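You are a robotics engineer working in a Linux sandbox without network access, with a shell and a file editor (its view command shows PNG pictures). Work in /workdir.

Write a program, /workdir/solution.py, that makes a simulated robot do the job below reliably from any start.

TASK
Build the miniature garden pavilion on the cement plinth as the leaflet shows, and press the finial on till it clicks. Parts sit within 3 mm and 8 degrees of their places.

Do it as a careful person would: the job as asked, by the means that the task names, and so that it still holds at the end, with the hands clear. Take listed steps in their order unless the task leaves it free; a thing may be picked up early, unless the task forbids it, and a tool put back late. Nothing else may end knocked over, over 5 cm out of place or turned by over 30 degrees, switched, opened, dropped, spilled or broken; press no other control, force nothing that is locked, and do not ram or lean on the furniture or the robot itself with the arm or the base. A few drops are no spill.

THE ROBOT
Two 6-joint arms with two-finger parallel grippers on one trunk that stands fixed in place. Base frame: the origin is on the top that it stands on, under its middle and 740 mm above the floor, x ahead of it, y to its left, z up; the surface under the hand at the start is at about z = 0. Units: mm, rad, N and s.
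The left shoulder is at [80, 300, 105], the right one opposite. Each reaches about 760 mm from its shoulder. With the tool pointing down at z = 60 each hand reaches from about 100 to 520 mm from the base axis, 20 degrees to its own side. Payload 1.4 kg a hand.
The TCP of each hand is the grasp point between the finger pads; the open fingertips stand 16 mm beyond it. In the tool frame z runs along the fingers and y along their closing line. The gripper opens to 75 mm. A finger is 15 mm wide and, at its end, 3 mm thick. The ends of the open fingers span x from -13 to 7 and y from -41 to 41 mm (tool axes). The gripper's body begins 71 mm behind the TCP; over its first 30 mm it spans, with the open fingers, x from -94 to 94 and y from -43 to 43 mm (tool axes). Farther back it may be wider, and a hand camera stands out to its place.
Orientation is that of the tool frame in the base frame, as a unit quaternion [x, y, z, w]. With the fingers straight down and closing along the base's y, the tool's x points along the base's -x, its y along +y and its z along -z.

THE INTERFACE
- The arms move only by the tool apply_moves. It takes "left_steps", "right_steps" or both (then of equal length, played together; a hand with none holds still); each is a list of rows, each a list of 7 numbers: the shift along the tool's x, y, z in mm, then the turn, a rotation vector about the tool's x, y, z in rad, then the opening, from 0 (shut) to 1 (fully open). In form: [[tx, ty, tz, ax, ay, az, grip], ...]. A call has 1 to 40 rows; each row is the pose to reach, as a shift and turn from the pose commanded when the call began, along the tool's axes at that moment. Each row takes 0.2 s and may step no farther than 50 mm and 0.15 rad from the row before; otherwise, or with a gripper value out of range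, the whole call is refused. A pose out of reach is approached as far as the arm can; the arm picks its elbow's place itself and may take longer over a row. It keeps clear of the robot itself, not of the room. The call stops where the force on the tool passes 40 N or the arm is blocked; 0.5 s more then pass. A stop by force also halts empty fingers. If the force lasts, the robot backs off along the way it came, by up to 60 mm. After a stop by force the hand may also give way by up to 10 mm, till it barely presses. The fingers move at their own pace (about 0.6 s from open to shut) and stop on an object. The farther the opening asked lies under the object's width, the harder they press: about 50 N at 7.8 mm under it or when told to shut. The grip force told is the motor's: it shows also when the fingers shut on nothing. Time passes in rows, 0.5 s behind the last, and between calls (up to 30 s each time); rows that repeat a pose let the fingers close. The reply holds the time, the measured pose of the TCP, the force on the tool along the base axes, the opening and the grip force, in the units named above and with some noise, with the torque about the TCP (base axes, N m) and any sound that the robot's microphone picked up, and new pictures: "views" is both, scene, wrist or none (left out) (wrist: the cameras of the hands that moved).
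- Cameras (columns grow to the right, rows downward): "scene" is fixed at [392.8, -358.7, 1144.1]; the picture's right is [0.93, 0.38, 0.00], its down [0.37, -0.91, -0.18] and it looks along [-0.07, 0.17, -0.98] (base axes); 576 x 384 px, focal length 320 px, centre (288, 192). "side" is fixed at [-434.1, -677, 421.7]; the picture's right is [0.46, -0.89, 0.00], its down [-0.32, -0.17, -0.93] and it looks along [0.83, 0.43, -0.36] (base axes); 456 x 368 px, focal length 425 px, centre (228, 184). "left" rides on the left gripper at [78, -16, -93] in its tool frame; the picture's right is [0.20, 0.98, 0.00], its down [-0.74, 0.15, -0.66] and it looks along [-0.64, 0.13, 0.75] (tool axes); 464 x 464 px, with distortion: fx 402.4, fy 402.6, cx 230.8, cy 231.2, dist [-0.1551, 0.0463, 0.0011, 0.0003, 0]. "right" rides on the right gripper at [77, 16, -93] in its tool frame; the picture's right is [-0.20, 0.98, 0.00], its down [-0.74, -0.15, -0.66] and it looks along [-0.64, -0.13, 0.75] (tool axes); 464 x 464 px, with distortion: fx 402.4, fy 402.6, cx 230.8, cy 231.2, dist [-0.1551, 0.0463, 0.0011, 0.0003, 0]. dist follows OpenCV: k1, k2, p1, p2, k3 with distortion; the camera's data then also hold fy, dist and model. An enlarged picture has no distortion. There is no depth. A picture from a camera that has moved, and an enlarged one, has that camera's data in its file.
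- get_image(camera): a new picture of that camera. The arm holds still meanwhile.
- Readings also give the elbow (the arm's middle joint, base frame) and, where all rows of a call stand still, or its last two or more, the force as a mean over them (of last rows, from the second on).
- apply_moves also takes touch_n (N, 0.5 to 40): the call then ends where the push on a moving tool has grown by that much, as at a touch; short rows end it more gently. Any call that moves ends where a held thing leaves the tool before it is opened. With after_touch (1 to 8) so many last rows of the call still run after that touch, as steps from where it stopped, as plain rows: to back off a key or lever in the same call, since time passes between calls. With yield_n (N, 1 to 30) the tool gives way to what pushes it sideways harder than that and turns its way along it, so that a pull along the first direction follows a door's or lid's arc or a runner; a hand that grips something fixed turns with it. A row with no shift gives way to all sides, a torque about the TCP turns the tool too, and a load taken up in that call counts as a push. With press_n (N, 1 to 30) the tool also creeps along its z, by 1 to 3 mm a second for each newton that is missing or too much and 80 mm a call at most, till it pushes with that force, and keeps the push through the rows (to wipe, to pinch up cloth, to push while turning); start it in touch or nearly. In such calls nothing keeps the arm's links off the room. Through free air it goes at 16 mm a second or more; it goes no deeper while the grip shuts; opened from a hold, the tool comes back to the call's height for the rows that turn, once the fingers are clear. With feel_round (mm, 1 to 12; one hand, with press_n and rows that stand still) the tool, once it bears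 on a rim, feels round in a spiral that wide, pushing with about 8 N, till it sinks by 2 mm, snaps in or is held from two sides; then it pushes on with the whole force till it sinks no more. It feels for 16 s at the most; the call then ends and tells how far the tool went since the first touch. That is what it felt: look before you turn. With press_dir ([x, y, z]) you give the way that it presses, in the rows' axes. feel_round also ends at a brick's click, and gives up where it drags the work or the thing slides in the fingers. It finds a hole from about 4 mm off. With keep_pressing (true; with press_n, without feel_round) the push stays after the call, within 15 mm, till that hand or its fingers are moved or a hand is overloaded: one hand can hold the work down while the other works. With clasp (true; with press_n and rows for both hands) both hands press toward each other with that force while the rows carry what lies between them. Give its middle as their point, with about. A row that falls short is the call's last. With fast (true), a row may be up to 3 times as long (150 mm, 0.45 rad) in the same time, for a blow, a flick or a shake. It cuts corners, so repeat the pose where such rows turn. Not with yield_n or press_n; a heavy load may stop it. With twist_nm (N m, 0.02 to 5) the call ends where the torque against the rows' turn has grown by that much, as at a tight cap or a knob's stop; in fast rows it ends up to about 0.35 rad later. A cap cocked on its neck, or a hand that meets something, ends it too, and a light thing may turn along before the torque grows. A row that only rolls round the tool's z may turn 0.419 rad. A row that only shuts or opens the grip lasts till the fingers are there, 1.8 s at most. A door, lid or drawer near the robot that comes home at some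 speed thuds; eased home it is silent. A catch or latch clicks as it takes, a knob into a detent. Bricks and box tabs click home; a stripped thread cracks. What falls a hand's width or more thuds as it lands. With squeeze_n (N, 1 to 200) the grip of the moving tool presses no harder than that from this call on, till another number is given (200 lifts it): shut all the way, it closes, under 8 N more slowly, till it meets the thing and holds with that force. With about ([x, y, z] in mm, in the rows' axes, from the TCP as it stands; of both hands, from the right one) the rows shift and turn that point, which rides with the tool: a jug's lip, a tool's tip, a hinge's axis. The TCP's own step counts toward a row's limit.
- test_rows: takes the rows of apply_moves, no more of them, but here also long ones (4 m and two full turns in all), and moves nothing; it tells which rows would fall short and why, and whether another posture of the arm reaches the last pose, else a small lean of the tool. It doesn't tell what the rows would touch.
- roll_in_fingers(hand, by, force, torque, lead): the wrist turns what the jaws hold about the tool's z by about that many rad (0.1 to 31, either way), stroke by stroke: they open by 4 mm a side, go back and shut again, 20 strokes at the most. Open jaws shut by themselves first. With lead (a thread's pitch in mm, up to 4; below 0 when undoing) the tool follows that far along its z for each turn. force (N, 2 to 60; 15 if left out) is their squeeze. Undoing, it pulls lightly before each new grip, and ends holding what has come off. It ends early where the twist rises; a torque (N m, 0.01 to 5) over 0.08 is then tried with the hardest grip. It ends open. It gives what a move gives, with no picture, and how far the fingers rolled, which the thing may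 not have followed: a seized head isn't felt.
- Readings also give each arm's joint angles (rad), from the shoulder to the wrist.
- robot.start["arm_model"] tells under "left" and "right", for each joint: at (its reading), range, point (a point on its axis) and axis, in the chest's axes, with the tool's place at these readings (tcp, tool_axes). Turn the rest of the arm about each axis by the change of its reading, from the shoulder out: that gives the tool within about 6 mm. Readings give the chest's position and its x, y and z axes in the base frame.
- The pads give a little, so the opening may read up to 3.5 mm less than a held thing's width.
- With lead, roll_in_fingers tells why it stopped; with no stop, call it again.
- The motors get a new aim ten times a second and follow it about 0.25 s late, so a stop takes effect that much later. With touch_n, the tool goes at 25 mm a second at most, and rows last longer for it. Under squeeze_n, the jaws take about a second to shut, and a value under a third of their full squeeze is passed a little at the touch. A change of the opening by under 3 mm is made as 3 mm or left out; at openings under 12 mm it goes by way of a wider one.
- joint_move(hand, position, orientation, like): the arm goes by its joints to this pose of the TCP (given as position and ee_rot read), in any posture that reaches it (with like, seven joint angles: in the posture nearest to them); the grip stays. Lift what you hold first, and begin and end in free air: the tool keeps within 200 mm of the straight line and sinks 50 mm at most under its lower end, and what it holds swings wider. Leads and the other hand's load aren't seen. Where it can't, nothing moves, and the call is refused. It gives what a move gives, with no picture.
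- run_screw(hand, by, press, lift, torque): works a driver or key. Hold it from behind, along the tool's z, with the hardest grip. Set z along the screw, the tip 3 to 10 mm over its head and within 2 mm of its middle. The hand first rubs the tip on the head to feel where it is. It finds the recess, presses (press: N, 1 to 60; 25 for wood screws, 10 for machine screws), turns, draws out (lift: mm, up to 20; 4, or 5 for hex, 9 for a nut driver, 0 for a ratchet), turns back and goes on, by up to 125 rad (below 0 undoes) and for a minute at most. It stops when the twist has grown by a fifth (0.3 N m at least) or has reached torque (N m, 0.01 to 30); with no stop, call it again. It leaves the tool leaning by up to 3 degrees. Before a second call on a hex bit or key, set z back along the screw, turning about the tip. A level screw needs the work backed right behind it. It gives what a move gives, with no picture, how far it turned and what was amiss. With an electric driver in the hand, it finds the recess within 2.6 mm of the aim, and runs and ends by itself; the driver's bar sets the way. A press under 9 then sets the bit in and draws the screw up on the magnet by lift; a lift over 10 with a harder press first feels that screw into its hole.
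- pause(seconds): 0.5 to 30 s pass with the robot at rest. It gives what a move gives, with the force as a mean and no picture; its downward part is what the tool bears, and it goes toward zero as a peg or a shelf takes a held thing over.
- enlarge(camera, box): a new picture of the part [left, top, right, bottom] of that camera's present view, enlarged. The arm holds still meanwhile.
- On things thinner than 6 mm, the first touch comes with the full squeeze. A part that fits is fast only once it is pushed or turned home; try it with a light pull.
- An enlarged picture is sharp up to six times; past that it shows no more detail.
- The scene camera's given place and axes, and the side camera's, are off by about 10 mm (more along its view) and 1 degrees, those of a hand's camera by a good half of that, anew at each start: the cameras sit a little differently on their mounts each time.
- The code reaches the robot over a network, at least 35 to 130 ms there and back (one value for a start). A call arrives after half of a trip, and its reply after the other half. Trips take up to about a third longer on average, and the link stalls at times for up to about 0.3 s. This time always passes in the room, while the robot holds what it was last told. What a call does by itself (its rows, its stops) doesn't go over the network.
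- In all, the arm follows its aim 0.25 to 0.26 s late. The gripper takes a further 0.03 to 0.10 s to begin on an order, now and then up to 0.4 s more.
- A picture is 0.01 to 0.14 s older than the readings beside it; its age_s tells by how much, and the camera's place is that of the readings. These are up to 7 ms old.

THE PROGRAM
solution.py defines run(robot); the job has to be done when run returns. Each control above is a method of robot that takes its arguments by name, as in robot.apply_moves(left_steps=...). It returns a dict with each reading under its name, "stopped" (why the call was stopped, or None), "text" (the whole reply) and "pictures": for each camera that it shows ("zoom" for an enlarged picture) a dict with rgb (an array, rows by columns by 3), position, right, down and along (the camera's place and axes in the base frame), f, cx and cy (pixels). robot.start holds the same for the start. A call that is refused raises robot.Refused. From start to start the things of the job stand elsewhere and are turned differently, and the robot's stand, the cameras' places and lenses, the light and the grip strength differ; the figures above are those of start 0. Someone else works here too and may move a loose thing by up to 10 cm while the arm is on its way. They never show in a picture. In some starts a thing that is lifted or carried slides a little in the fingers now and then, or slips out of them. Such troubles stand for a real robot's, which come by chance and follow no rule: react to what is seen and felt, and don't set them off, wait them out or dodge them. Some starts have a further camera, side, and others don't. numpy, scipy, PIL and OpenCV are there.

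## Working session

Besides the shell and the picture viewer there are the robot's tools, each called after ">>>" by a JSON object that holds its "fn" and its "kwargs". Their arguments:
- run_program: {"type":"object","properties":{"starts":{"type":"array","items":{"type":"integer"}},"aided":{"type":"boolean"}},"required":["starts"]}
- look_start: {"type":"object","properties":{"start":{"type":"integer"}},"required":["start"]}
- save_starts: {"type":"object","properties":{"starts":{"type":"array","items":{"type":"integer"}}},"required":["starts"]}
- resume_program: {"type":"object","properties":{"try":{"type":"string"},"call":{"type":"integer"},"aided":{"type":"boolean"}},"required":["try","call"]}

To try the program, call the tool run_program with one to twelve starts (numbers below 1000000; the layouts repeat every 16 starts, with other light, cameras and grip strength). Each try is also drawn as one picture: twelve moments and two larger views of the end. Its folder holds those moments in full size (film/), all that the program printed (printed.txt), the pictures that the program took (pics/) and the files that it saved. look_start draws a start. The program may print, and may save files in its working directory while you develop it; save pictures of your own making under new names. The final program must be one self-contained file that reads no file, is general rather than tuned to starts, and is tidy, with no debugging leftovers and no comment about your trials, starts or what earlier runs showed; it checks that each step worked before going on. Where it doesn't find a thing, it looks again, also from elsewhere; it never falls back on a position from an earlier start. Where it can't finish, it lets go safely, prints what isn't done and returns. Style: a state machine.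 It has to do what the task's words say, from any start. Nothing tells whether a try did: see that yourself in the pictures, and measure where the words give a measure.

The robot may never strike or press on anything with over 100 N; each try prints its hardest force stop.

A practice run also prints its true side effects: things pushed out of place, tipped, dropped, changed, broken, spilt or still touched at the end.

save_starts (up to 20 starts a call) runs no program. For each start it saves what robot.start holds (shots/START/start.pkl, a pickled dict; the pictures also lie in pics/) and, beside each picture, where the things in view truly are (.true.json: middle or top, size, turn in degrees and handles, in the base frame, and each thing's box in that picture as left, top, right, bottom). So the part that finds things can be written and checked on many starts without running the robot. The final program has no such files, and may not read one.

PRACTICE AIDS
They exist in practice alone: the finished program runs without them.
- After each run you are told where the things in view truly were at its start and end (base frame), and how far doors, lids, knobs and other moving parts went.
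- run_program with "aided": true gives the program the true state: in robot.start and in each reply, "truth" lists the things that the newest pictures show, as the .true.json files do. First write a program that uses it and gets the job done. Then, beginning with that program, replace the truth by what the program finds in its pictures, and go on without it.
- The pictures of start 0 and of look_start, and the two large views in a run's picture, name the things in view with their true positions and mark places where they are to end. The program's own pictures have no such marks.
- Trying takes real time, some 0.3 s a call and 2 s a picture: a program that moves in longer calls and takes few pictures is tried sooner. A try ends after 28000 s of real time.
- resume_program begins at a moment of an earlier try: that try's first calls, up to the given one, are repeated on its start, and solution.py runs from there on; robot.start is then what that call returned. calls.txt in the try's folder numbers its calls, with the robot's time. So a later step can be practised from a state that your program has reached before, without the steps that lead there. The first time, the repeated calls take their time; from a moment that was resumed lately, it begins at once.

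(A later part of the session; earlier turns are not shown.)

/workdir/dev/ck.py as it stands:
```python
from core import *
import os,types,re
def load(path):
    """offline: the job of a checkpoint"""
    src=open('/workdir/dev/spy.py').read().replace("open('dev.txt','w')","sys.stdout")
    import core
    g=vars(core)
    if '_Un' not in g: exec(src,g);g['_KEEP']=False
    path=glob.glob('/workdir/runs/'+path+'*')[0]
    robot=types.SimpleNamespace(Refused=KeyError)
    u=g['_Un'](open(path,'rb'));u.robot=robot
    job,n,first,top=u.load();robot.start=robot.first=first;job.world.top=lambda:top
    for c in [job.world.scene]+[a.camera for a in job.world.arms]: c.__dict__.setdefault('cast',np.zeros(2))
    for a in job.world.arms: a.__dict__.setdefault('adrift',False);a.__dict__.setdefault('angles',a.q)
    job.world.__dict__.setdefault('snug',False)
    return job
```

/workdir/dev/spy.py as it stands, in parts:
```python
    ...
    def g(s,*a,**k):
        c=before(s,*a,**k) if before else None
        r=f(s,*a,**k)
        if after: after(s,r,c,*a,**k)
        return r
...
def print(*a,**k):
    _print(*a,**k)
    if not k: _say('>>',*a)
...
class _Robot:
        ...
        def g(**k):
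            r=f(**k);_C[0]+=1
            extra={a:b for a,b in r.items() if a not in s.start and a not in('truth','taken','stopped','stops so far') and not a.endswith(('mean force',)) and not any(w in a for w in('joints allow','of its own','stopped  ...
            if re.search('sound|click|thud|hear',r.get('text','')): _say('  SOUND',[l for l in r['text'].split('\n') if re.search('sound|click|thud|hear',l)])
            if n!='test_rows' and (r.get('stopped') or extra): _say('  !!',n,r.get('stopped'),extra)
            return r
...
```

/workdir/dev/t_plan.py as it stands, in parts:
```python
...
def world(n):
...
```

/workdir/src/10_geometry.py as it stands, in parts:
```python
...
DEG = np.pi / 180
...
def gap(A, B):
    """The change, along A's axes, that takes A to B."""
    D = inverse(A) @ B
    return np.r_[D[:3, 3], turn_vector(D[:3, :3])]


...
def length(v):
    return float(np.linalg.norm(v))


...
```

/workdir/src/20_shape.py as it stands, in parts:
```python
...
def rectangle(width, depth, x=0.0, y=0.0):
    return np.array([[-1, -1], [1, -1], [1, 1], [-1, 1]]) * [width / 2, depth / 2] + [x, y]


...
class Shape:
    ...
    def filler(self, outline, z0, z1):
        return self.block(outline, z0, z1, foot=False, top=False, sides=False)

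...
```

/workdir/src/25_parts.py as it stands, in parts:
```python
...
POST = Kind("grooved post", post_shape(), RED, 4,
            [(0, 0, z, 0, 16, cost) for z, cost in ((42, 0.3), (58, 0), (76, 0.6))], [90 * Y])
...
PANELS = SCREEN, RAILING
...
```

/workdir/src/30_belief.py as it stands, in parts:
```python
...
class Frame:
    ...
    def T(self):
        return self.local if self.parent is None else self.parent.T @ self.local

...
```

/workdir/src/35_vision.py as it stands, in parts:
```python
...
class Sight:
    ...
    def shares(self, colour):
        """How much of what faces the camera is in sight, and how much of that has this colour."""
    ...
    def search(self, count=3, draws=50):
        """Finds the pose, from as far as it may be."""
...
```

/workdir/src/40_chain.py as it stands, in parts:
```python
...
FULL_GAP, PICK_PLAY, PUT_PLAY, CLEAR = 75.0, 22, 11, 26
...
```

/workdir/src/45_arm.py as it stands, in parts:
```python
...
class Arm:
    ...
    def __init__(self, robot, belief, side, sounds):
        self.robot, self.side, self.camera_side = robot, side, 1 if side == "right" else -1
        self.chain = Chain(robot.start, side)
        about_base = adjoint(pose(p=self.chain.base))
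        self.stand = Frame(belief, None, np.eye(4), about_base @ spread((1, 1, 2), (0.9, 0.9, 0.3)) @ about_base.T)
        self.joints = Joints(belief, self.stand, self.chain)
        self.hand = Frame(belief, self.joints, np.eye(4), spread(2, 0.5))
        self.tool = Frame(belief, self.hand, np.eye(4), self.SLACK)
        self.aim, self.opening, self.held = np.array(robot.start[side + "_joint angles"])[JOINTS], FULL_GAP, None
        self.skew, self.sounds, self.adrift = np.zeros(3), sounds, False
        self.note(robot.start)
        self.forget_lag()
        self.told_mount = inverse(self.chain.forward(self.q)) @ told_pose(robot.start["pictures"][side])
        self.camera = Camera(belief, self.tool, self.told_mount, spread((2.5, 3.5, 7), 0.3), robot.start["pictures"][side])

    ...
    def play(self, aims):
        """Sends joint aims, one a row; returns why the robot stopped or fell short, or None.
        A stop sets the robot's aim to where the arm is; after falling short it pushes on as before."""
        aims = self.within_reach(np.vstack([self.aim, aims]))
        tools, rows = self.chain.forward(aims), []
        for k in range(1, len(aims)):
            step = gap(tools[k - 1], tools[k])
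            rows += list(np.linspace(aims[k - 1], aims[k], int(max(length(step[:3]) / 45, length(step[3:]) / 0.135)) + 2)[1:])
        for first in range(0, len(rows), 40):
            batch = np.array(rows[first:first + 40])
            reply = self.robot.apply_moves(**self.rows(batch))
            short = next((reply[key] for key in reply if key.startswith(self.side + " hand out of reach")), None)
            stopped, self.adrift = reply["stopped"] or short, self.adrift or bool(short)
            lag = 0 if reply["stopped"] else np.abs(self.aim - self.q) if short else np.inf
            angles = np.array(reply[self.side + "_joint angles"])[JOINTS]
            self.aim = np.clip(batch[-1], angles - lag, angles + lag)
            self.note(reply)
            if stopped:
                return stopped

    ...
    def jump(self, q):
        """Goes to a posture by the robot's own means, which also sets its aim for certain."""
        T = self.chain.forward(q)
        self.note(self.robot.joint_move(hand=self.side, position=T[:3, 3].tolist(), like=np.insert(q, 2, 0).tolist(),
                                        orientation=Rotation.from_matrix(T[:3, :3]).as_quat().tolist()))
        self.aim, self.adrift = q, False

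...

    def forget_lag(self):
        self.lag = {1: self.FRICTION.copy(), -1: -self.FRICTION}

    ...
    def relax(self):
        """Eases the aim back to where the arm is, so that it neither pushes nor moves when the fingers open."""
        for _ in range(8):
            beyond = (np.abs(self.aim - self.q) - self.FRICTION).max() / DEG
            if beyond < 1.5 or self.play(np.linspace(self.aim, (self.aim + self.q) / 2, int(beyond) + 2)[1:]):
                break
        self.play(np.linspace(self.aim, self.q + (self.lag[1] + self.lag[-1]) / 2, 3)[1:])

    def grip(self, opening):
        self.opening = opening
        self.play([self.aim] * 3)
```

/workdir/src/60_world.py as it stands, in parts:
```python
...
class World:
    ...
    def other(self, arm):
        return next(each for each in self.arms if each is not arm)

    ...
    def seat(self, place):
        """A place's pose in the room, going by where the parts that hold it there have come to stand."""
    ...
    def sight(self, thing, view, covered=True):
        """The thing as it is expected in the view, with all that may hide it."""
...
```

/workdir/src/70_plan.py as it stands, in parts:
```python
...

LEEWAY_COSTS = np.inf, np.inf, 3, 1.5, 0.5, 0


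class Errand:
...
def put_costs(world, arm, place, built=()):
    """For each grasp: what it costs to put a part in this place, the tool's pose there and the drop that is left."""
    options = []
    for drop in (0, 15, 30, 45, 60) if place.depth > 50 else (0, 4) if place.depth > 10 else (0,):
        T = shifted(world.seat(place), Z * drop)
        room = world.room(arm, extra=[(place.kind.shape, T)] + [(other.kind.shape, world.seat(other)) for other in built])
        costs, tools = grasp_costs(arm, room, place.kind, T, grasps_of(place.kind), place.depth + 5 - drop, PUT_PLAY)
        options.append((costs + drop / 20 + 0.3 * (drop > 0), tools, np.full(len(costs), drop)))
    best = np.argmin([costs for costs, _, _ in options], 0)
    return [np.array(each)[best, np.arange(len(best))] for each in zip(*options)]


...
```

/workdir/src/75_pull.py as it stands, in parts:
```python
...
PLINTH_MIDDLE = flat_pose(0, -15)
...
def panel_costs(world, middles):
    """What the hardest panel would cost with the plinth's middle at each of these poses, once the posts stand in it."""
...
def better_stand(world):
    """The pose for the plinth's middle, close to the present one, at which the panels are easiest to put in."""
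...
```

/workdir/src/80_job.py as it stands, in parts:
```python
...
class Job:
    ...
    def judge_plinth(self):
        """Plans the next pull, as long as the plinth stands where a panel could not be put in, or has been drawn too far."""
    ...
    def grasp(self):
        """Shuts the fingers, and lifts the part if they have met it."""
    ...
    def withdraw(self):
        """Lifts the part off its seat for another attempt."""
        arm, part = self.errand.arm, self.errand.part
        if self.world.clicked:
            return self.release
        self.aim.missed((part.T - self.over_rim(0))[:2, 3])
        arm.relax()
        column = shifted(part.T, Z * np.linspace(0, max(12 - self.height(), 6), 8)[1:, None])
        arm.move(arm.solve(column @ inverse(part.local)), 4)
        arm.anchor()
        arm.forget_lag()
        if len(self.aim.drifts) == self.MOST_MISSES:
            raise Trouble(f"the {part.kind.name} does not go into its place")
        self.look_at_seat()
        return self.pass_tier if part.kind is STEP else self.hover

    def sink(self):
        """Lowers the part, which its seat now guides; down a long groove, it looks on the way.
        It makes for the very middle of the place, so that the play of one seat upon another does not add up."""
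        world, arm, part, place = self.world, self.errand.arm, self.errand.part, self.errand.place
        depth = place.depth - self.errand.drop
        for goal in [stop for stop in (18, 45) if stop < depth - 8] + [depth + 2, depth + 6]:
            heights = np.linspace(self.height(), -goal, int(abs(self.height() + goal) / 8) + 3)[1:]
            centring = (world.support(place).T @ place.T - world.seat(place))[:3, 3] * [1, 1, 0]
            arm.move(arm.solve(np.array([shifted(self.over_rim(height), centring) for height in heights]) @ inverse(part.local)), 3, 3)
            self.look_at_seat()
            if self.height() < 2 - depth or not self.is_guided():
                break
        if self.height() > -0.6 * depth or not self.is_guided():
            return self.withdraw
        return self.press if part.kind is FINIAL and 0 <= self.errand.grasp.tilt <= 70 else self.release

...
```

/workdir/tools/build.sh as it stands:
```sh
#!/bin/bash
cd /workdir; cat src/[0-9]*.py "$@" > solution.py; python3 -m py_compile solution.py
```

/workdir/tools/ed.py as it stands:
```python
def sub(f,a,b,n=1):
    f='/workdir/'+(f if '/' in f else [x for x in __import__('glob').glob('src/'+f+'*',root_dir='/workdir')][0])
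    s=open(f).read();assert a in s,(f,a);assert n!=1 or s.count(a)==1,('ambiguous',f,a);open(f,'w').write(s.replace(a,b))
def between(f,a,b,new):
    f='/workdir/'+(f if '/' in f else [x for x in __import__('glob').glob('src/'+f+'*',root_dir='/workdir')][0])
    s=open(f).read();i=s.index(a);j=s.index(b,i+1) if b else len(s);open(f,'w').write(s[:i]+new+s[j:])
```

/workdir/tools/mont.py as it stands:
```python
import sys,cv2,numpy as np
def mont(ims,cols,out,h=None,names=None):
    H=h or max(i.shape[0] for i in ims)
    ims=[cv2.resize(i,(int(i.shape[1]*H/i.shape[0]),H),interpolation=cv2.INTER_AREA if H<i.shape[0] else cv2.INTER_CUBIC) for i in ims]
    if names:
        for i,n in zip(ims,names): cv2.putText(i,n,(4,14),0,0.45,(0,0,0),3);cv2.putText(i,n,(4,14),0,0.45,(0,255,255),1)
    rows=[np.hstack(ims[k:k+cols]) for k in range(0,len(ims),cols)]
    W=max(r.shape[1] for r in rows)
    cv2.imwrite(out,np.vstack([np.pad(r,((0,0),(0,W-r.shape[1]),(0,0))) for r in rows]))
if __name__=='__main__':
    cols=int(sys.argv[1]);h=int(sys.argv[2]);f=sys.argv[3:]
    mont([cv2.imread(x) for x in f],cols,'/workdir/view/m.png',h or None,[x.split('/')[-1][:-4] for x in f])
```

```bash
cd /workdir && cat src/75_pull.py; grep -n "HOME" src/*.py | cut -c1-170; grep -h "errand \(low\|latt\)" runs/0[45]*/dev.txt | awk '{print $3,$4,"tilt",$7,$9,$10,$11,"drop",$15}' | sort | uniq -c | sort -k2,2 -k5,5n | head -70
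```

```text
# ----------------------------------------------------------------------------
# A panel that stands square across the arm's reach, and far, can't be put in.
# Then the plinth is drawn a little nearer and turned, by its empty sockets.
# ----------------------------------------------------------------------------

PLINTH_MIDDLE = flat_pose(0, -15)
MOST_SHIFT, MOST_TURN = 42.0, 26 * DEG
SLIDING_RADIUS, PULL_PLAY = 95.0, 5.0


def panel_costs(world, middles):
    """What the hardest panel would cost with the plinth's middle at each of these poses, once the posts stand in it."""
    plinth, here, costs = world.plinth, world.plinth.local, []
    used = [part for part in world.parts if part.known and part.kind is POST]
    posts, panels = LEAFLET_STEPS[2], LEAFLET_STEPS[3] + LEAFLET_STEPS[4]
    for part in used:
        part.known = False
    picks = {(arm, kind): np.min([pick_costs(world, arm, part)[0] for part in world.parts if part.kind is kind], 0)
             for arm in world.arms for kind in PANELS}
    for middle in middles:
        plinth.local = middle @ inverse(PLINTH_MIDDLE)
        costs.append(max(min(np.min(picks[arm, place.kind] + put_costs(world, arm, place, posts)[0]) for arm in world.arms) for place in panels))
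    plinth.local = here
    for part in used:
        part.known = True
    return np.array(costs)


def plinth_fits(room, middles):
    """Whether the plinth is clear of other things with its middle at each of these poses."""
    corners = rectangle(164, 194)
    outline = at_height(np.linspace(corners, np.roll(corners, 1, 0), 20).reshape(-1, 2), 6)
    return room.freedom(carry(middles, outline), 1) > 0


def better_stand(world):
    """The pose for the plinth's middle, close to the present one, at which the panels are easiest to put in."""
    here, room = world.plinth.T @ PLINTH_MIDDLE, world.room(world.arms[0], without=[world.plinth])
    inward = unit(min((arm.chain.base - here[:3, 3] for arm in world.arms), key=length) * [1, 1, 0])
    moves = np.array([(shift, degrees) for shift in (0, 17, 34) for degrees in (-23, -16, 0, 16, 23)])
    middles = shifted(here @ flat_pose(0, 0, 0, moves[:, 1] * DEG), inward * moves[:, :1])
    costs = np.where(plinth_fits(room, middles), panel_costs(world, middles) + np.abs(moves) @ [1 / 25, 1 / 25], np.inf)
    return middles[costs.argmin()] if np.isfinite(costs.min()) else here


def dragged(middles, socket, way, steps=6):
    """The poses that the plinth's middle passes through as a socket, given from that middle, is drawn along a way."""
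    passed = []
    for _ in range(steps):
        arm = (middles[..., :3, :3] @ socket[..., None])[..., 0] * [1, 1, 0]
        angle = np.cross(arm, way / steps)[..., 2] / (SLIDING_RADIUS ** 2 + (arm ** 2).sum(-1))
        middles = pose(spin(Z, angle) @ middles[..., :3, :3], middles[..., :3, 3] + way / steps - angle[..., None] * np.cross(Z, arm))
        passed.append(middles)
    return np.stack(passed, -3)


class Pull:
    """One pull on the plinth with shut fingers. pick: the tool's pose in the plinth's frame, just over the socket."""
    grasp = None

    def __init__(self, arm, part, pick, socket, way):
        self.arm, self.part, self.pick, self.socket, self.way = arm, part, pick, socket, way


def plan_pull(world, origin, goal):
    """The first of the two pulls that bring the plinth's middle nearest to goal without straying far from origin."""
    plinth, pulls = world.plinth, []
    for corner in at_height(CORNERS, TIER + 4):
        R = tool_axes(np.arange(4)[:, None] * np.pi / 2, np.arange(0, 31, 10) * DEG).reshape(-1, 3, 3)
        picks = pose(R, corner - R @ (16 * Z))
        costs = np.array([approach_costs(arm, world.room(arm), plinth.T @ picks, 4, 0) for arm in world.arms]) - 8 * R[:, 2, 2]
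        side, k = np.unravel_index(costs.argmin(), costs.shape)
        arm, ways = world.arms[side], np.vstack([at_height(circle(r, n=16), 0) for r in (12, 24, 36, 50)])
        ends = arm.solve(shifted((plinth.T @ picks[k])[None].repeat(len(ways), 0), ways - 11 * Z))
        free = np.isfinite(costs.min() + arm.chain.strain(ends))
        free[free] = np.isfinite(world.room(arm, without=[plinth]).cost(arm, ends[free], 0))
        pulls += [Pull(arm, plinth, picks[k], corner - PLINTH_MIDDLE[:3, 3], way) for way in ways[free]]
    if not pulls:
        return None

    def apart(A, B):
        return np.linalg.norm(A[..., :2, 3] - B[:2, 3], axis=-1), np.arccos(np.clip(A[..., :3, 0] @ B[:3, 0], -1, 1))

    def miss(middles):
        shift, angle = apart(middles, goal)
        return np.hypot(shift, 200 * angle)

    sockets, ways = np.array([pull.socket for pull in pulls]), np.array([pull.way for pull in pulls])
    first = dragged((plinth.T @ PLINTH_MIDDLE)[None].repeat(len(pulls), 0), sockets, ways)
    second = dragged(first[:, -1:].repeat(len(pulls), 1), sockets, ways, 3)[:, :, -1]
    shift, angle = apart(first[:, -1], origin)
    allowed = plinth_fits(world.room(world.arms[0], without=[plinth]), first).all(1) & (shift < MOST_SHIFT) & (angle < MOST_TURN)
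    scores = np.where(allowed, np.minimum(miss(first[:, -1]), miss(second).min(1) + 4) + 0.3 * miss(first[:, -1]), np.inf)
    return pulls[scores.argmin()] if scores.min() < 1.3 * miss(plinth.T @ PLINTH_MIDDLE) - 10 else None
src/45_arm.py:38:    HOME = np.array([0, -56, 140, -52, 90, 0]) * DEG
src/50_room.py:115:        tries.append(through(raised(arm.q, 10), np.r_[arm.q[0], arm.HOME[1:]], np.r_[goal[0], arm.HOME[1:]], raised(goal, 10)))
src/50_room.py:118:            middle = raised((arm.q + goal + arm.HOME) / 3 + random.normal(size=6) * 0.4, 0)
src/60_world.py:75:        spheres = other.balls(other.q if now else other.HOME)
src/80_job.py:70:        if np.abs(arm.q - arm.HOME).max() > 4 * DEG and not self.find_way(arm, arm.HOME):
src/80_job.py:71:            self.find_way(self.world.other(arm), arm.HOME)
src/80_job.py:72:            self.go(arm, arm.HOME, 25)
src/80_job.py:109:            arm.move([arm.q - np.eye(6)[SHOULDER] * 50 * DEG, arm.HOME])
src/80_job.py:110:            arm.jump(arm.HOME)
src/80_job.py:133:        postures = arm.HOME + np.random.default_rng(0).uniform([-90, -15, -50, -20, 0, 0], [90, 50, 25, 110, 0, 0], (400, 6)) * DEG
src/80_job.py:138:        hidden, q = min(options, key=lambda option: option[0] @ weights, default=(weights < 0, arm.HOME))
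      1 lattice screen tilt 20 (0.0 0.0 58.0) drop 0
      2 lattice screen tilt 20 (0.0 0.0 42.0) drop 0
      3 lattice screen tilt 30 (26.0 0.0 58.0) drop 0
     15 lattice screen tilt 30 (0.0 0.0 42.0) drop 0
     27 lattice screen tilt 30 (0.0 0.0 58.0) drop 0
      6 lattice screen tilt 40 (0.0 0.0 58.0) drop 0
      5 lattice screen tilt 50 (0.0 0.0 42.0) drop 15
      3 low railing tilt 10 (0.0 0.0 25.0) drop 0
      2 low railing tilt 20 (0.0 0.0 21.0) drop 0
     80 low railing tilt 20 (0.0 0.0 25.0) drop 0
      1 low railing tilt 30 (0.0 0.0 25.0) drop 15
      1 low railing tilt 40 (0.0 0.0 25.0) drop 30
     28 low railing tilt 40 (26.0 0.0 25.0) drop 0
      1 low railing tilt 50 (0.0 0.0 25.0) drop 15
      1 low railing tilt 50 (26.0 0.0 25.0) drop 0
      2 low railing tilt 50 (26.0 0.0 21.0) drop 30
      3 low railing tilt 50 (0.0 0.0 25.0) drop 30
```

```bash
cd /workdir && grep -n "def shares" -A22 src/35_vision.py; grep -h "grooved post False" runs/0[456]*/dev.txt | sed 's/.*(\(.*\))/\1/' | awk '{b=int($2*10); c[b]++} END{for(k=0;k<=10;k++) print k/10, c[k]}'; grep -c "grooved post m" runs/0[456]*/dev.txt | awk -F: '{s+=$2} END{print s}'; grep -n "missed" src/*.py | cut -c1-160
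```

```text
168:    def shares(self, colour):
169-        """How much of what faces the camera is in sight, and how much of that has this colour."""
170-        skin = self.shape.skin
171-        seen = skin[self.showing(skin)]
172-        if len(seen) < 3:
173-            return 0.0, 0.0
174-        facing = (~self.shape.hides(skin, inverse(self.T)[:3, 3])).sum()
175-        return len(seen) / facing, float(self.view.at(self.view.mask(colour), carry(self.view.camera.T @ self.T, seen)).mean())
176-
177-    def is_of(self, colour):
178-        """Whether the shape is there: by its edges alone, or by them and its colour."""
179-        return self.merit > 0.62 or self.merit > 0.45 and self.shares(colour)[1] > 0.2
180-
181-    def apartness(self, colour):
182-        """How much of what lies right around the shape has another colour."""
183-        outline = cv2.convexHull(self.view.project(carry(self.T, self.shape.corners)).astype(np.int32))
184-        ring = cv2.fillConvexPoly(cv2.polylines(np.zeros(self.view.size[::-1], np.uint8), [outline], True, 1, 16), outline, 0)
185-        return 1 - cv2.mean(self.view.mask(colour), ring)[0]
186-
187-    def guesses(self, draws):
188-        """Poses that lay the shape's edges on edges of the picture, each with its score, the best first."""
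189-        if self.sample(7.0) < 8:
190-            return []
0 391
0.1 29
0.2 50
0.3 64
0.4 133
0.5 86
0.6 195
0.7 116
0.8 124
0.9 170
1 27
22855
src/30_belief.py:94:    witness: the camera that last showed it; missed: how many pictures have failed to show it since."""
src/30_belief.py:95:    fallen, astray, vague, witness, missed = False, False, False, None, 0
src/60_world.py:211:            thing.witness, thing.missed = view.camera, 0
src/60_world.py:213:        thing.missed += in_sight > 0.25
src/80_job.py:21:    def missed(self, landing):
src/80_job.py:96:            if thing.place and thing.kind is not POST and thing.missed >= 4:
src/80_job.py:472:        self.aim.missed((part.T - self.over_rim(0))[:2, 3])
```

```bash
cd /workdir && python3 - <<'E'
import glob,re
for f in sorted(glob.glob('runs/0[456]*/dev.txt')):
    n=0;out=[]
    for l in open(f):
        if '>> The grooved post is in its' in l: n+=1
        m=re.search(r'v(\d+) grooved post False m(\S+) n(\d+) \((\S+) (\S+)\)',l)
        if m and n>=4 and float(m[5])<0.12: out.append(f'v{m[1]}:{m[2]}/{m[4]}/{m[5]}')
    if out: print(f.split('/')[1],len(out),' '.join(out[:9]))
E
```

```text
043_start123 225 v354:0.11/0.33/0.07 v356:0.10/0.43/0.06 v358:0.11/0.43/0.06 v368:0.11/0.30/0.08 v370:0.11/0.45/0.08 v372:0.11/0.39/0.03 v374:0.10/0.45/0.08 v376:0.09/0.43/0.06 v386:0.13/0.31/0.08
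```

```bash
cd /workdir && PYTHONPATH=tools python3 - <<'E'
from ed import *
sub('45','HOME = np.array([0, -56, 140, -52, 90, 0]) * DEG','HOME = np.array([0, -56, 105, -52, 90, 0]) * DEG')
sub('80','uniform([-90, -15, -50, -20, 0, 0], [90, 50, 25, 110, 0, 0], (400, 6))','uniform([-90, -15, -15, -20, 0, 0], [90, 50, 60, 110, 0, 0], (400, 6))')
# backing off
sub('45','self.skew, self.sounds, self.adrift = np.zeros(3), sounds, False','self.skew, self.sounds, self.trail, self.adrift = np.zeros(3), sounds, [self.aim], False')
sub('45','''            stopped, self.adrift = reply["stopped"] or short, self.adrift or bool(short)
''','''            stopped, self.adrift = reply["stopped"] or short, self.adrift or bool(short)
            self.trail += list(batch[:int(re.search(r"\\d+", short)[0]) - 1] if short else batch[:0] if stopped else batch)
''')
sub('45','''    def forget_lag(self):''','''    def back_off(self):
        """After falling short: goes back a little along the way it came, and farther each time that this recurs."""
        if self.adrift:
            while len(self.trail) > 1 and np.abs(self.trail[-1] - self.aim).max() < 1.5 * DEG:
                self.trail.pop()
            self.jump(self.trail.pop() if len(self.trail) > 1 else self.trail[0])

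    def forget_lag(self):''')
sub('80','''                return self.release
            arm.relax()
            if arm.held:
                arm.grip(0)
                dropped = arm.gap < errand.grasp.width / 2
            elif errand.grasp and arm.gap < errand.grasp.width + PUT_PLAY:
                arm.grip(min(errand.grasp.width + PUT_PLAY, FULL_GAP))
''','''                return self.release
            arm.back_off()
            arm.relax()
            if arm.held:
                arm.grip(0)
                dropped = arm.gap < errand.grasp.width / 2
            elif errand.grasp and arm.opening == 0:
                arm.grip(min(max(errand.grasp.width, arm.gap) + PUT_PLAY, FULL_GAP))
''')
# posts
sub('60','''        thing.missed += in_sight > 0.25
''','''        thing.missed += in_sight > 0.25 and (thing.kind is not POST or sight.shares(colour)[1] < 0.15)
''')
sub('80','if thing.place and thing.kind is not POST and thing.missed >= 4:','if thing.place and thing.missed >= 4:')
sub('80','''        for goal in [stop for stop in (18, 45) if stop < depth - 8] + [depth + 2, depth + 6]:''','''        for goal in [stop for stop in (18, 45) if stop < depth - 8] + ([depth] if self.errand.drop > 10 else [depth + 2, depth + 6]):''')
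sub('70','''    """For each grasp: what it costs to put a part in this place, the tool's pose there and the drop that is left."""
    options = []
''','''    """For each grasp: what it costs to put a part in this place, the tool's pose there and the drop that is left.
    The posts beside a panel count as wide enough that the fingers, which are judged as they open, can't straddle them."""
    options, others = [], [(other.kind.shape, world.seat(other)) for other in built]
    others += [(PANEL_POSTS, world.seat(place))] * (place.kind in PANELS and place.on is POST)
''')
sub('70','''extra=[(place.kind.shape, T)] + [(other.kind.shape, world.seat(other)) for other in built])''','''extra=[(place.kind.shape, T)] + others)''')
sub('70','''LEEWAY_COSTS = np.inf, np.inf, 3, 1.5, 0.5, 0
''','''LEEWAY_COSTS = np.inf, np.inf, 3, 1.5, 0.5, 0
PANEL_POSTS = Shape().filler(rectangle(16, 26, -50), 0, 86).filler(rectangle(16, 26, 50), 0, 86)
''')
E
tools/build.sh; sed -n 1,30p src/20_shape.py; cat dev/core.py; ls runs/0[45]*/ck*judge_plinth.pkl | awk -F/ '{print $2}' | uniq | tr '\n' ' '
```

```text
# ----------------------------------------------------------------------------
# Shapes: convex solids that fill space, and the edges that a camera sees.
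# ----------------------------------------------------------------------------

def rectangle(width, depth, x=0.0, y=0.0):
    return np.array([[-1, -1], [1, -1], [1, 1], [-1, 1]]) * [width / 2, depth / 2] + [x, y]


def square(width, x=0.0, y=0.0):
    return rectangle(width, width, x, y)


def circle(radius, x=0.0, y=0.0, n=32):
    a = np.arange(n) * 2 * np.pi / n
    return np.c_[x + radius * np.cos(a), y + radius * np.sin(a)]


def at_height(outline, z):
    return np.c_[outline, np.full(len(outline), float(z))]


class Shape:
    def __init__(self):
        self.solids, self.lines, self.flanks = [], [], []

    def solid(self, *corners):
        self.solids.append(np.vstack(corners).astype(float))
        return self
import glob,sys,pickle,json,time
sys.path.insert(0,'/workdir/tools')
from mont import mont
for _f in sorted(glob.glob('/workdir/src/[0-9]*.py')):
    exec(compile(open(_f).read(),_f,'exec'))
def draw(sights,scale=1,view=None,crop=None,colour=(0,255,0)):
    v=view or sights[0].view
    im=cv2.resize(v.rgb[:,:,::-1].copy(),None,fx=scale,fy=scale,interpolation=cv2.INTER_AREA if scale<1 else cv2.INTER_CUBIC);P=[]
    for s in sights:
        s=Sight(s.view,s.shape,s.T,s.covariance,s.beside,s.before);s.sample(3/scale)
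        for p in ((s.pixels()+.5)*scale-.5): im[int(np.clip(round(p[1]),0,im.shape[0]-1)),int(np.clip(round(p[0]),0,im.shape[1]-1))]=colour;P.append(p)
    if crop is not None and P:
        P=np.array(P);c=(P.min(0)+P.max(0))/2;h=np.ptp(P,axis=0).max()/2+crop;im=cv2.getRectSubPix(im,(int(2*h),int(2*h)),tuple(map(float,c)))
    return im
041_start101 041_start102 041_start103 041_start104 041_start105 041_start106 041_start98 042_start112 042_start113 042_start116 042_start118 042_start123 042_start126 042_start127 043_start114 043_start115 043_start117 043_start119 043_start123 043_start124 043_start125 047_start130 047_start131 047_start133 047_start136 047_start137 047_start138 047_start139 047_start140 048_start128 048_start129 048_start131 048_start132 048_start134 048_start135 048_start139 050_start142 050_start143 050_start144 050_start146 050_start148 050_start149 050_start154 050_start157 051_start160 051_start161 051_start162 051_start163 051_start164 051_start165 051_start166 051_start167 055_start168 055_start169 055_start170 055_start171 055_start172 055_start173 055_start175 056_start174 
```

```bash
cd /workdir/dev && cat > t_caps.py <<'E'
from ck import *
import core,multiprocessing as mp
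def one(d):
    out=[]
    files=sorted(glob.glob(f'/workdir/runs/{d}/ck*judge_plinth.pkl'))
    for f in dict.fromkeys([files[0],files[-1]]):
        job=load(f.split('runs/')[1]);w=job.world
        for a in w.arms: a.leeway=lambda q:5
        row=[]
        for caps in (Shape(),PANEL_POSTS):
            core.PANEL_POSTS=caps
            here=w.plinth.T@PLINTH_MIDDLE
            c=panel_costs(w,[here])[0];row.append(f'{c:.1f}')
            if c>14 and f==files[0]:
                b=better_stand(w);g=gap(here,b);row.append(f'[->{panel_costs(w,[b])[0]:.1f} {length(g[:2]):.0f}mm {g[5]/DEG:.0f}deg]')
        out.append(' '.join(row))
    return f'{d} L{int(d.split("start")[1])%16}: '+' | '.join(out)
ds=[f'051_start{n}' for n in range(160,168)]+[f'055_start{n}' for n in (168,169,170,171,172,173,175)]+['056_start174']
with mp.Pool(4) as p:
    for r in p.imap(one,ds): print(r,flush=True)
E
nproc; OMP_NUM_THREADS=1 timeout 560 python3 t_caps.py
```

```text
2
051_start160 L0: inf [->9.7 17mm -23deg] inf [->9.5 34mm -23deg] | 11.0 11.7
051_start161 L1: 7.0 7.0
051_start162 L2: 7.5 7.5
051_start163 L3: 7.3 7.3
051_start164 L4: 7.0 7.0
051_start165 L5: 8.0 8.0
051_start166 L6: 6.9 6.9
051_start167 L7: 8.3 8.3
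055_start168 L8: 12.9 12.9
055_start169 L9: 7.9 7.9
055_start170 L10: inf [->8.4 0mm 23deg] inf [->8.4 0mm 23deg] | 9.1 9.1
055_start171 L11: inf [->8.1 0mm -23deg] inf [->8.1 0mm -23deg] | 10.1 10.7
055_start172 L12: 8.2 8.2
055_start173 L13: 7.1 7.1
055_start175 L15: 7.3 7.3
056_start174 L14: inf [->7.8 0mm -23deg] inf [->7.8 0mm -23deg] | 8.1 8.1
```

```bash
cd /workdir && tools/build.sh dev/spy.py
```

```text
(no output)
```

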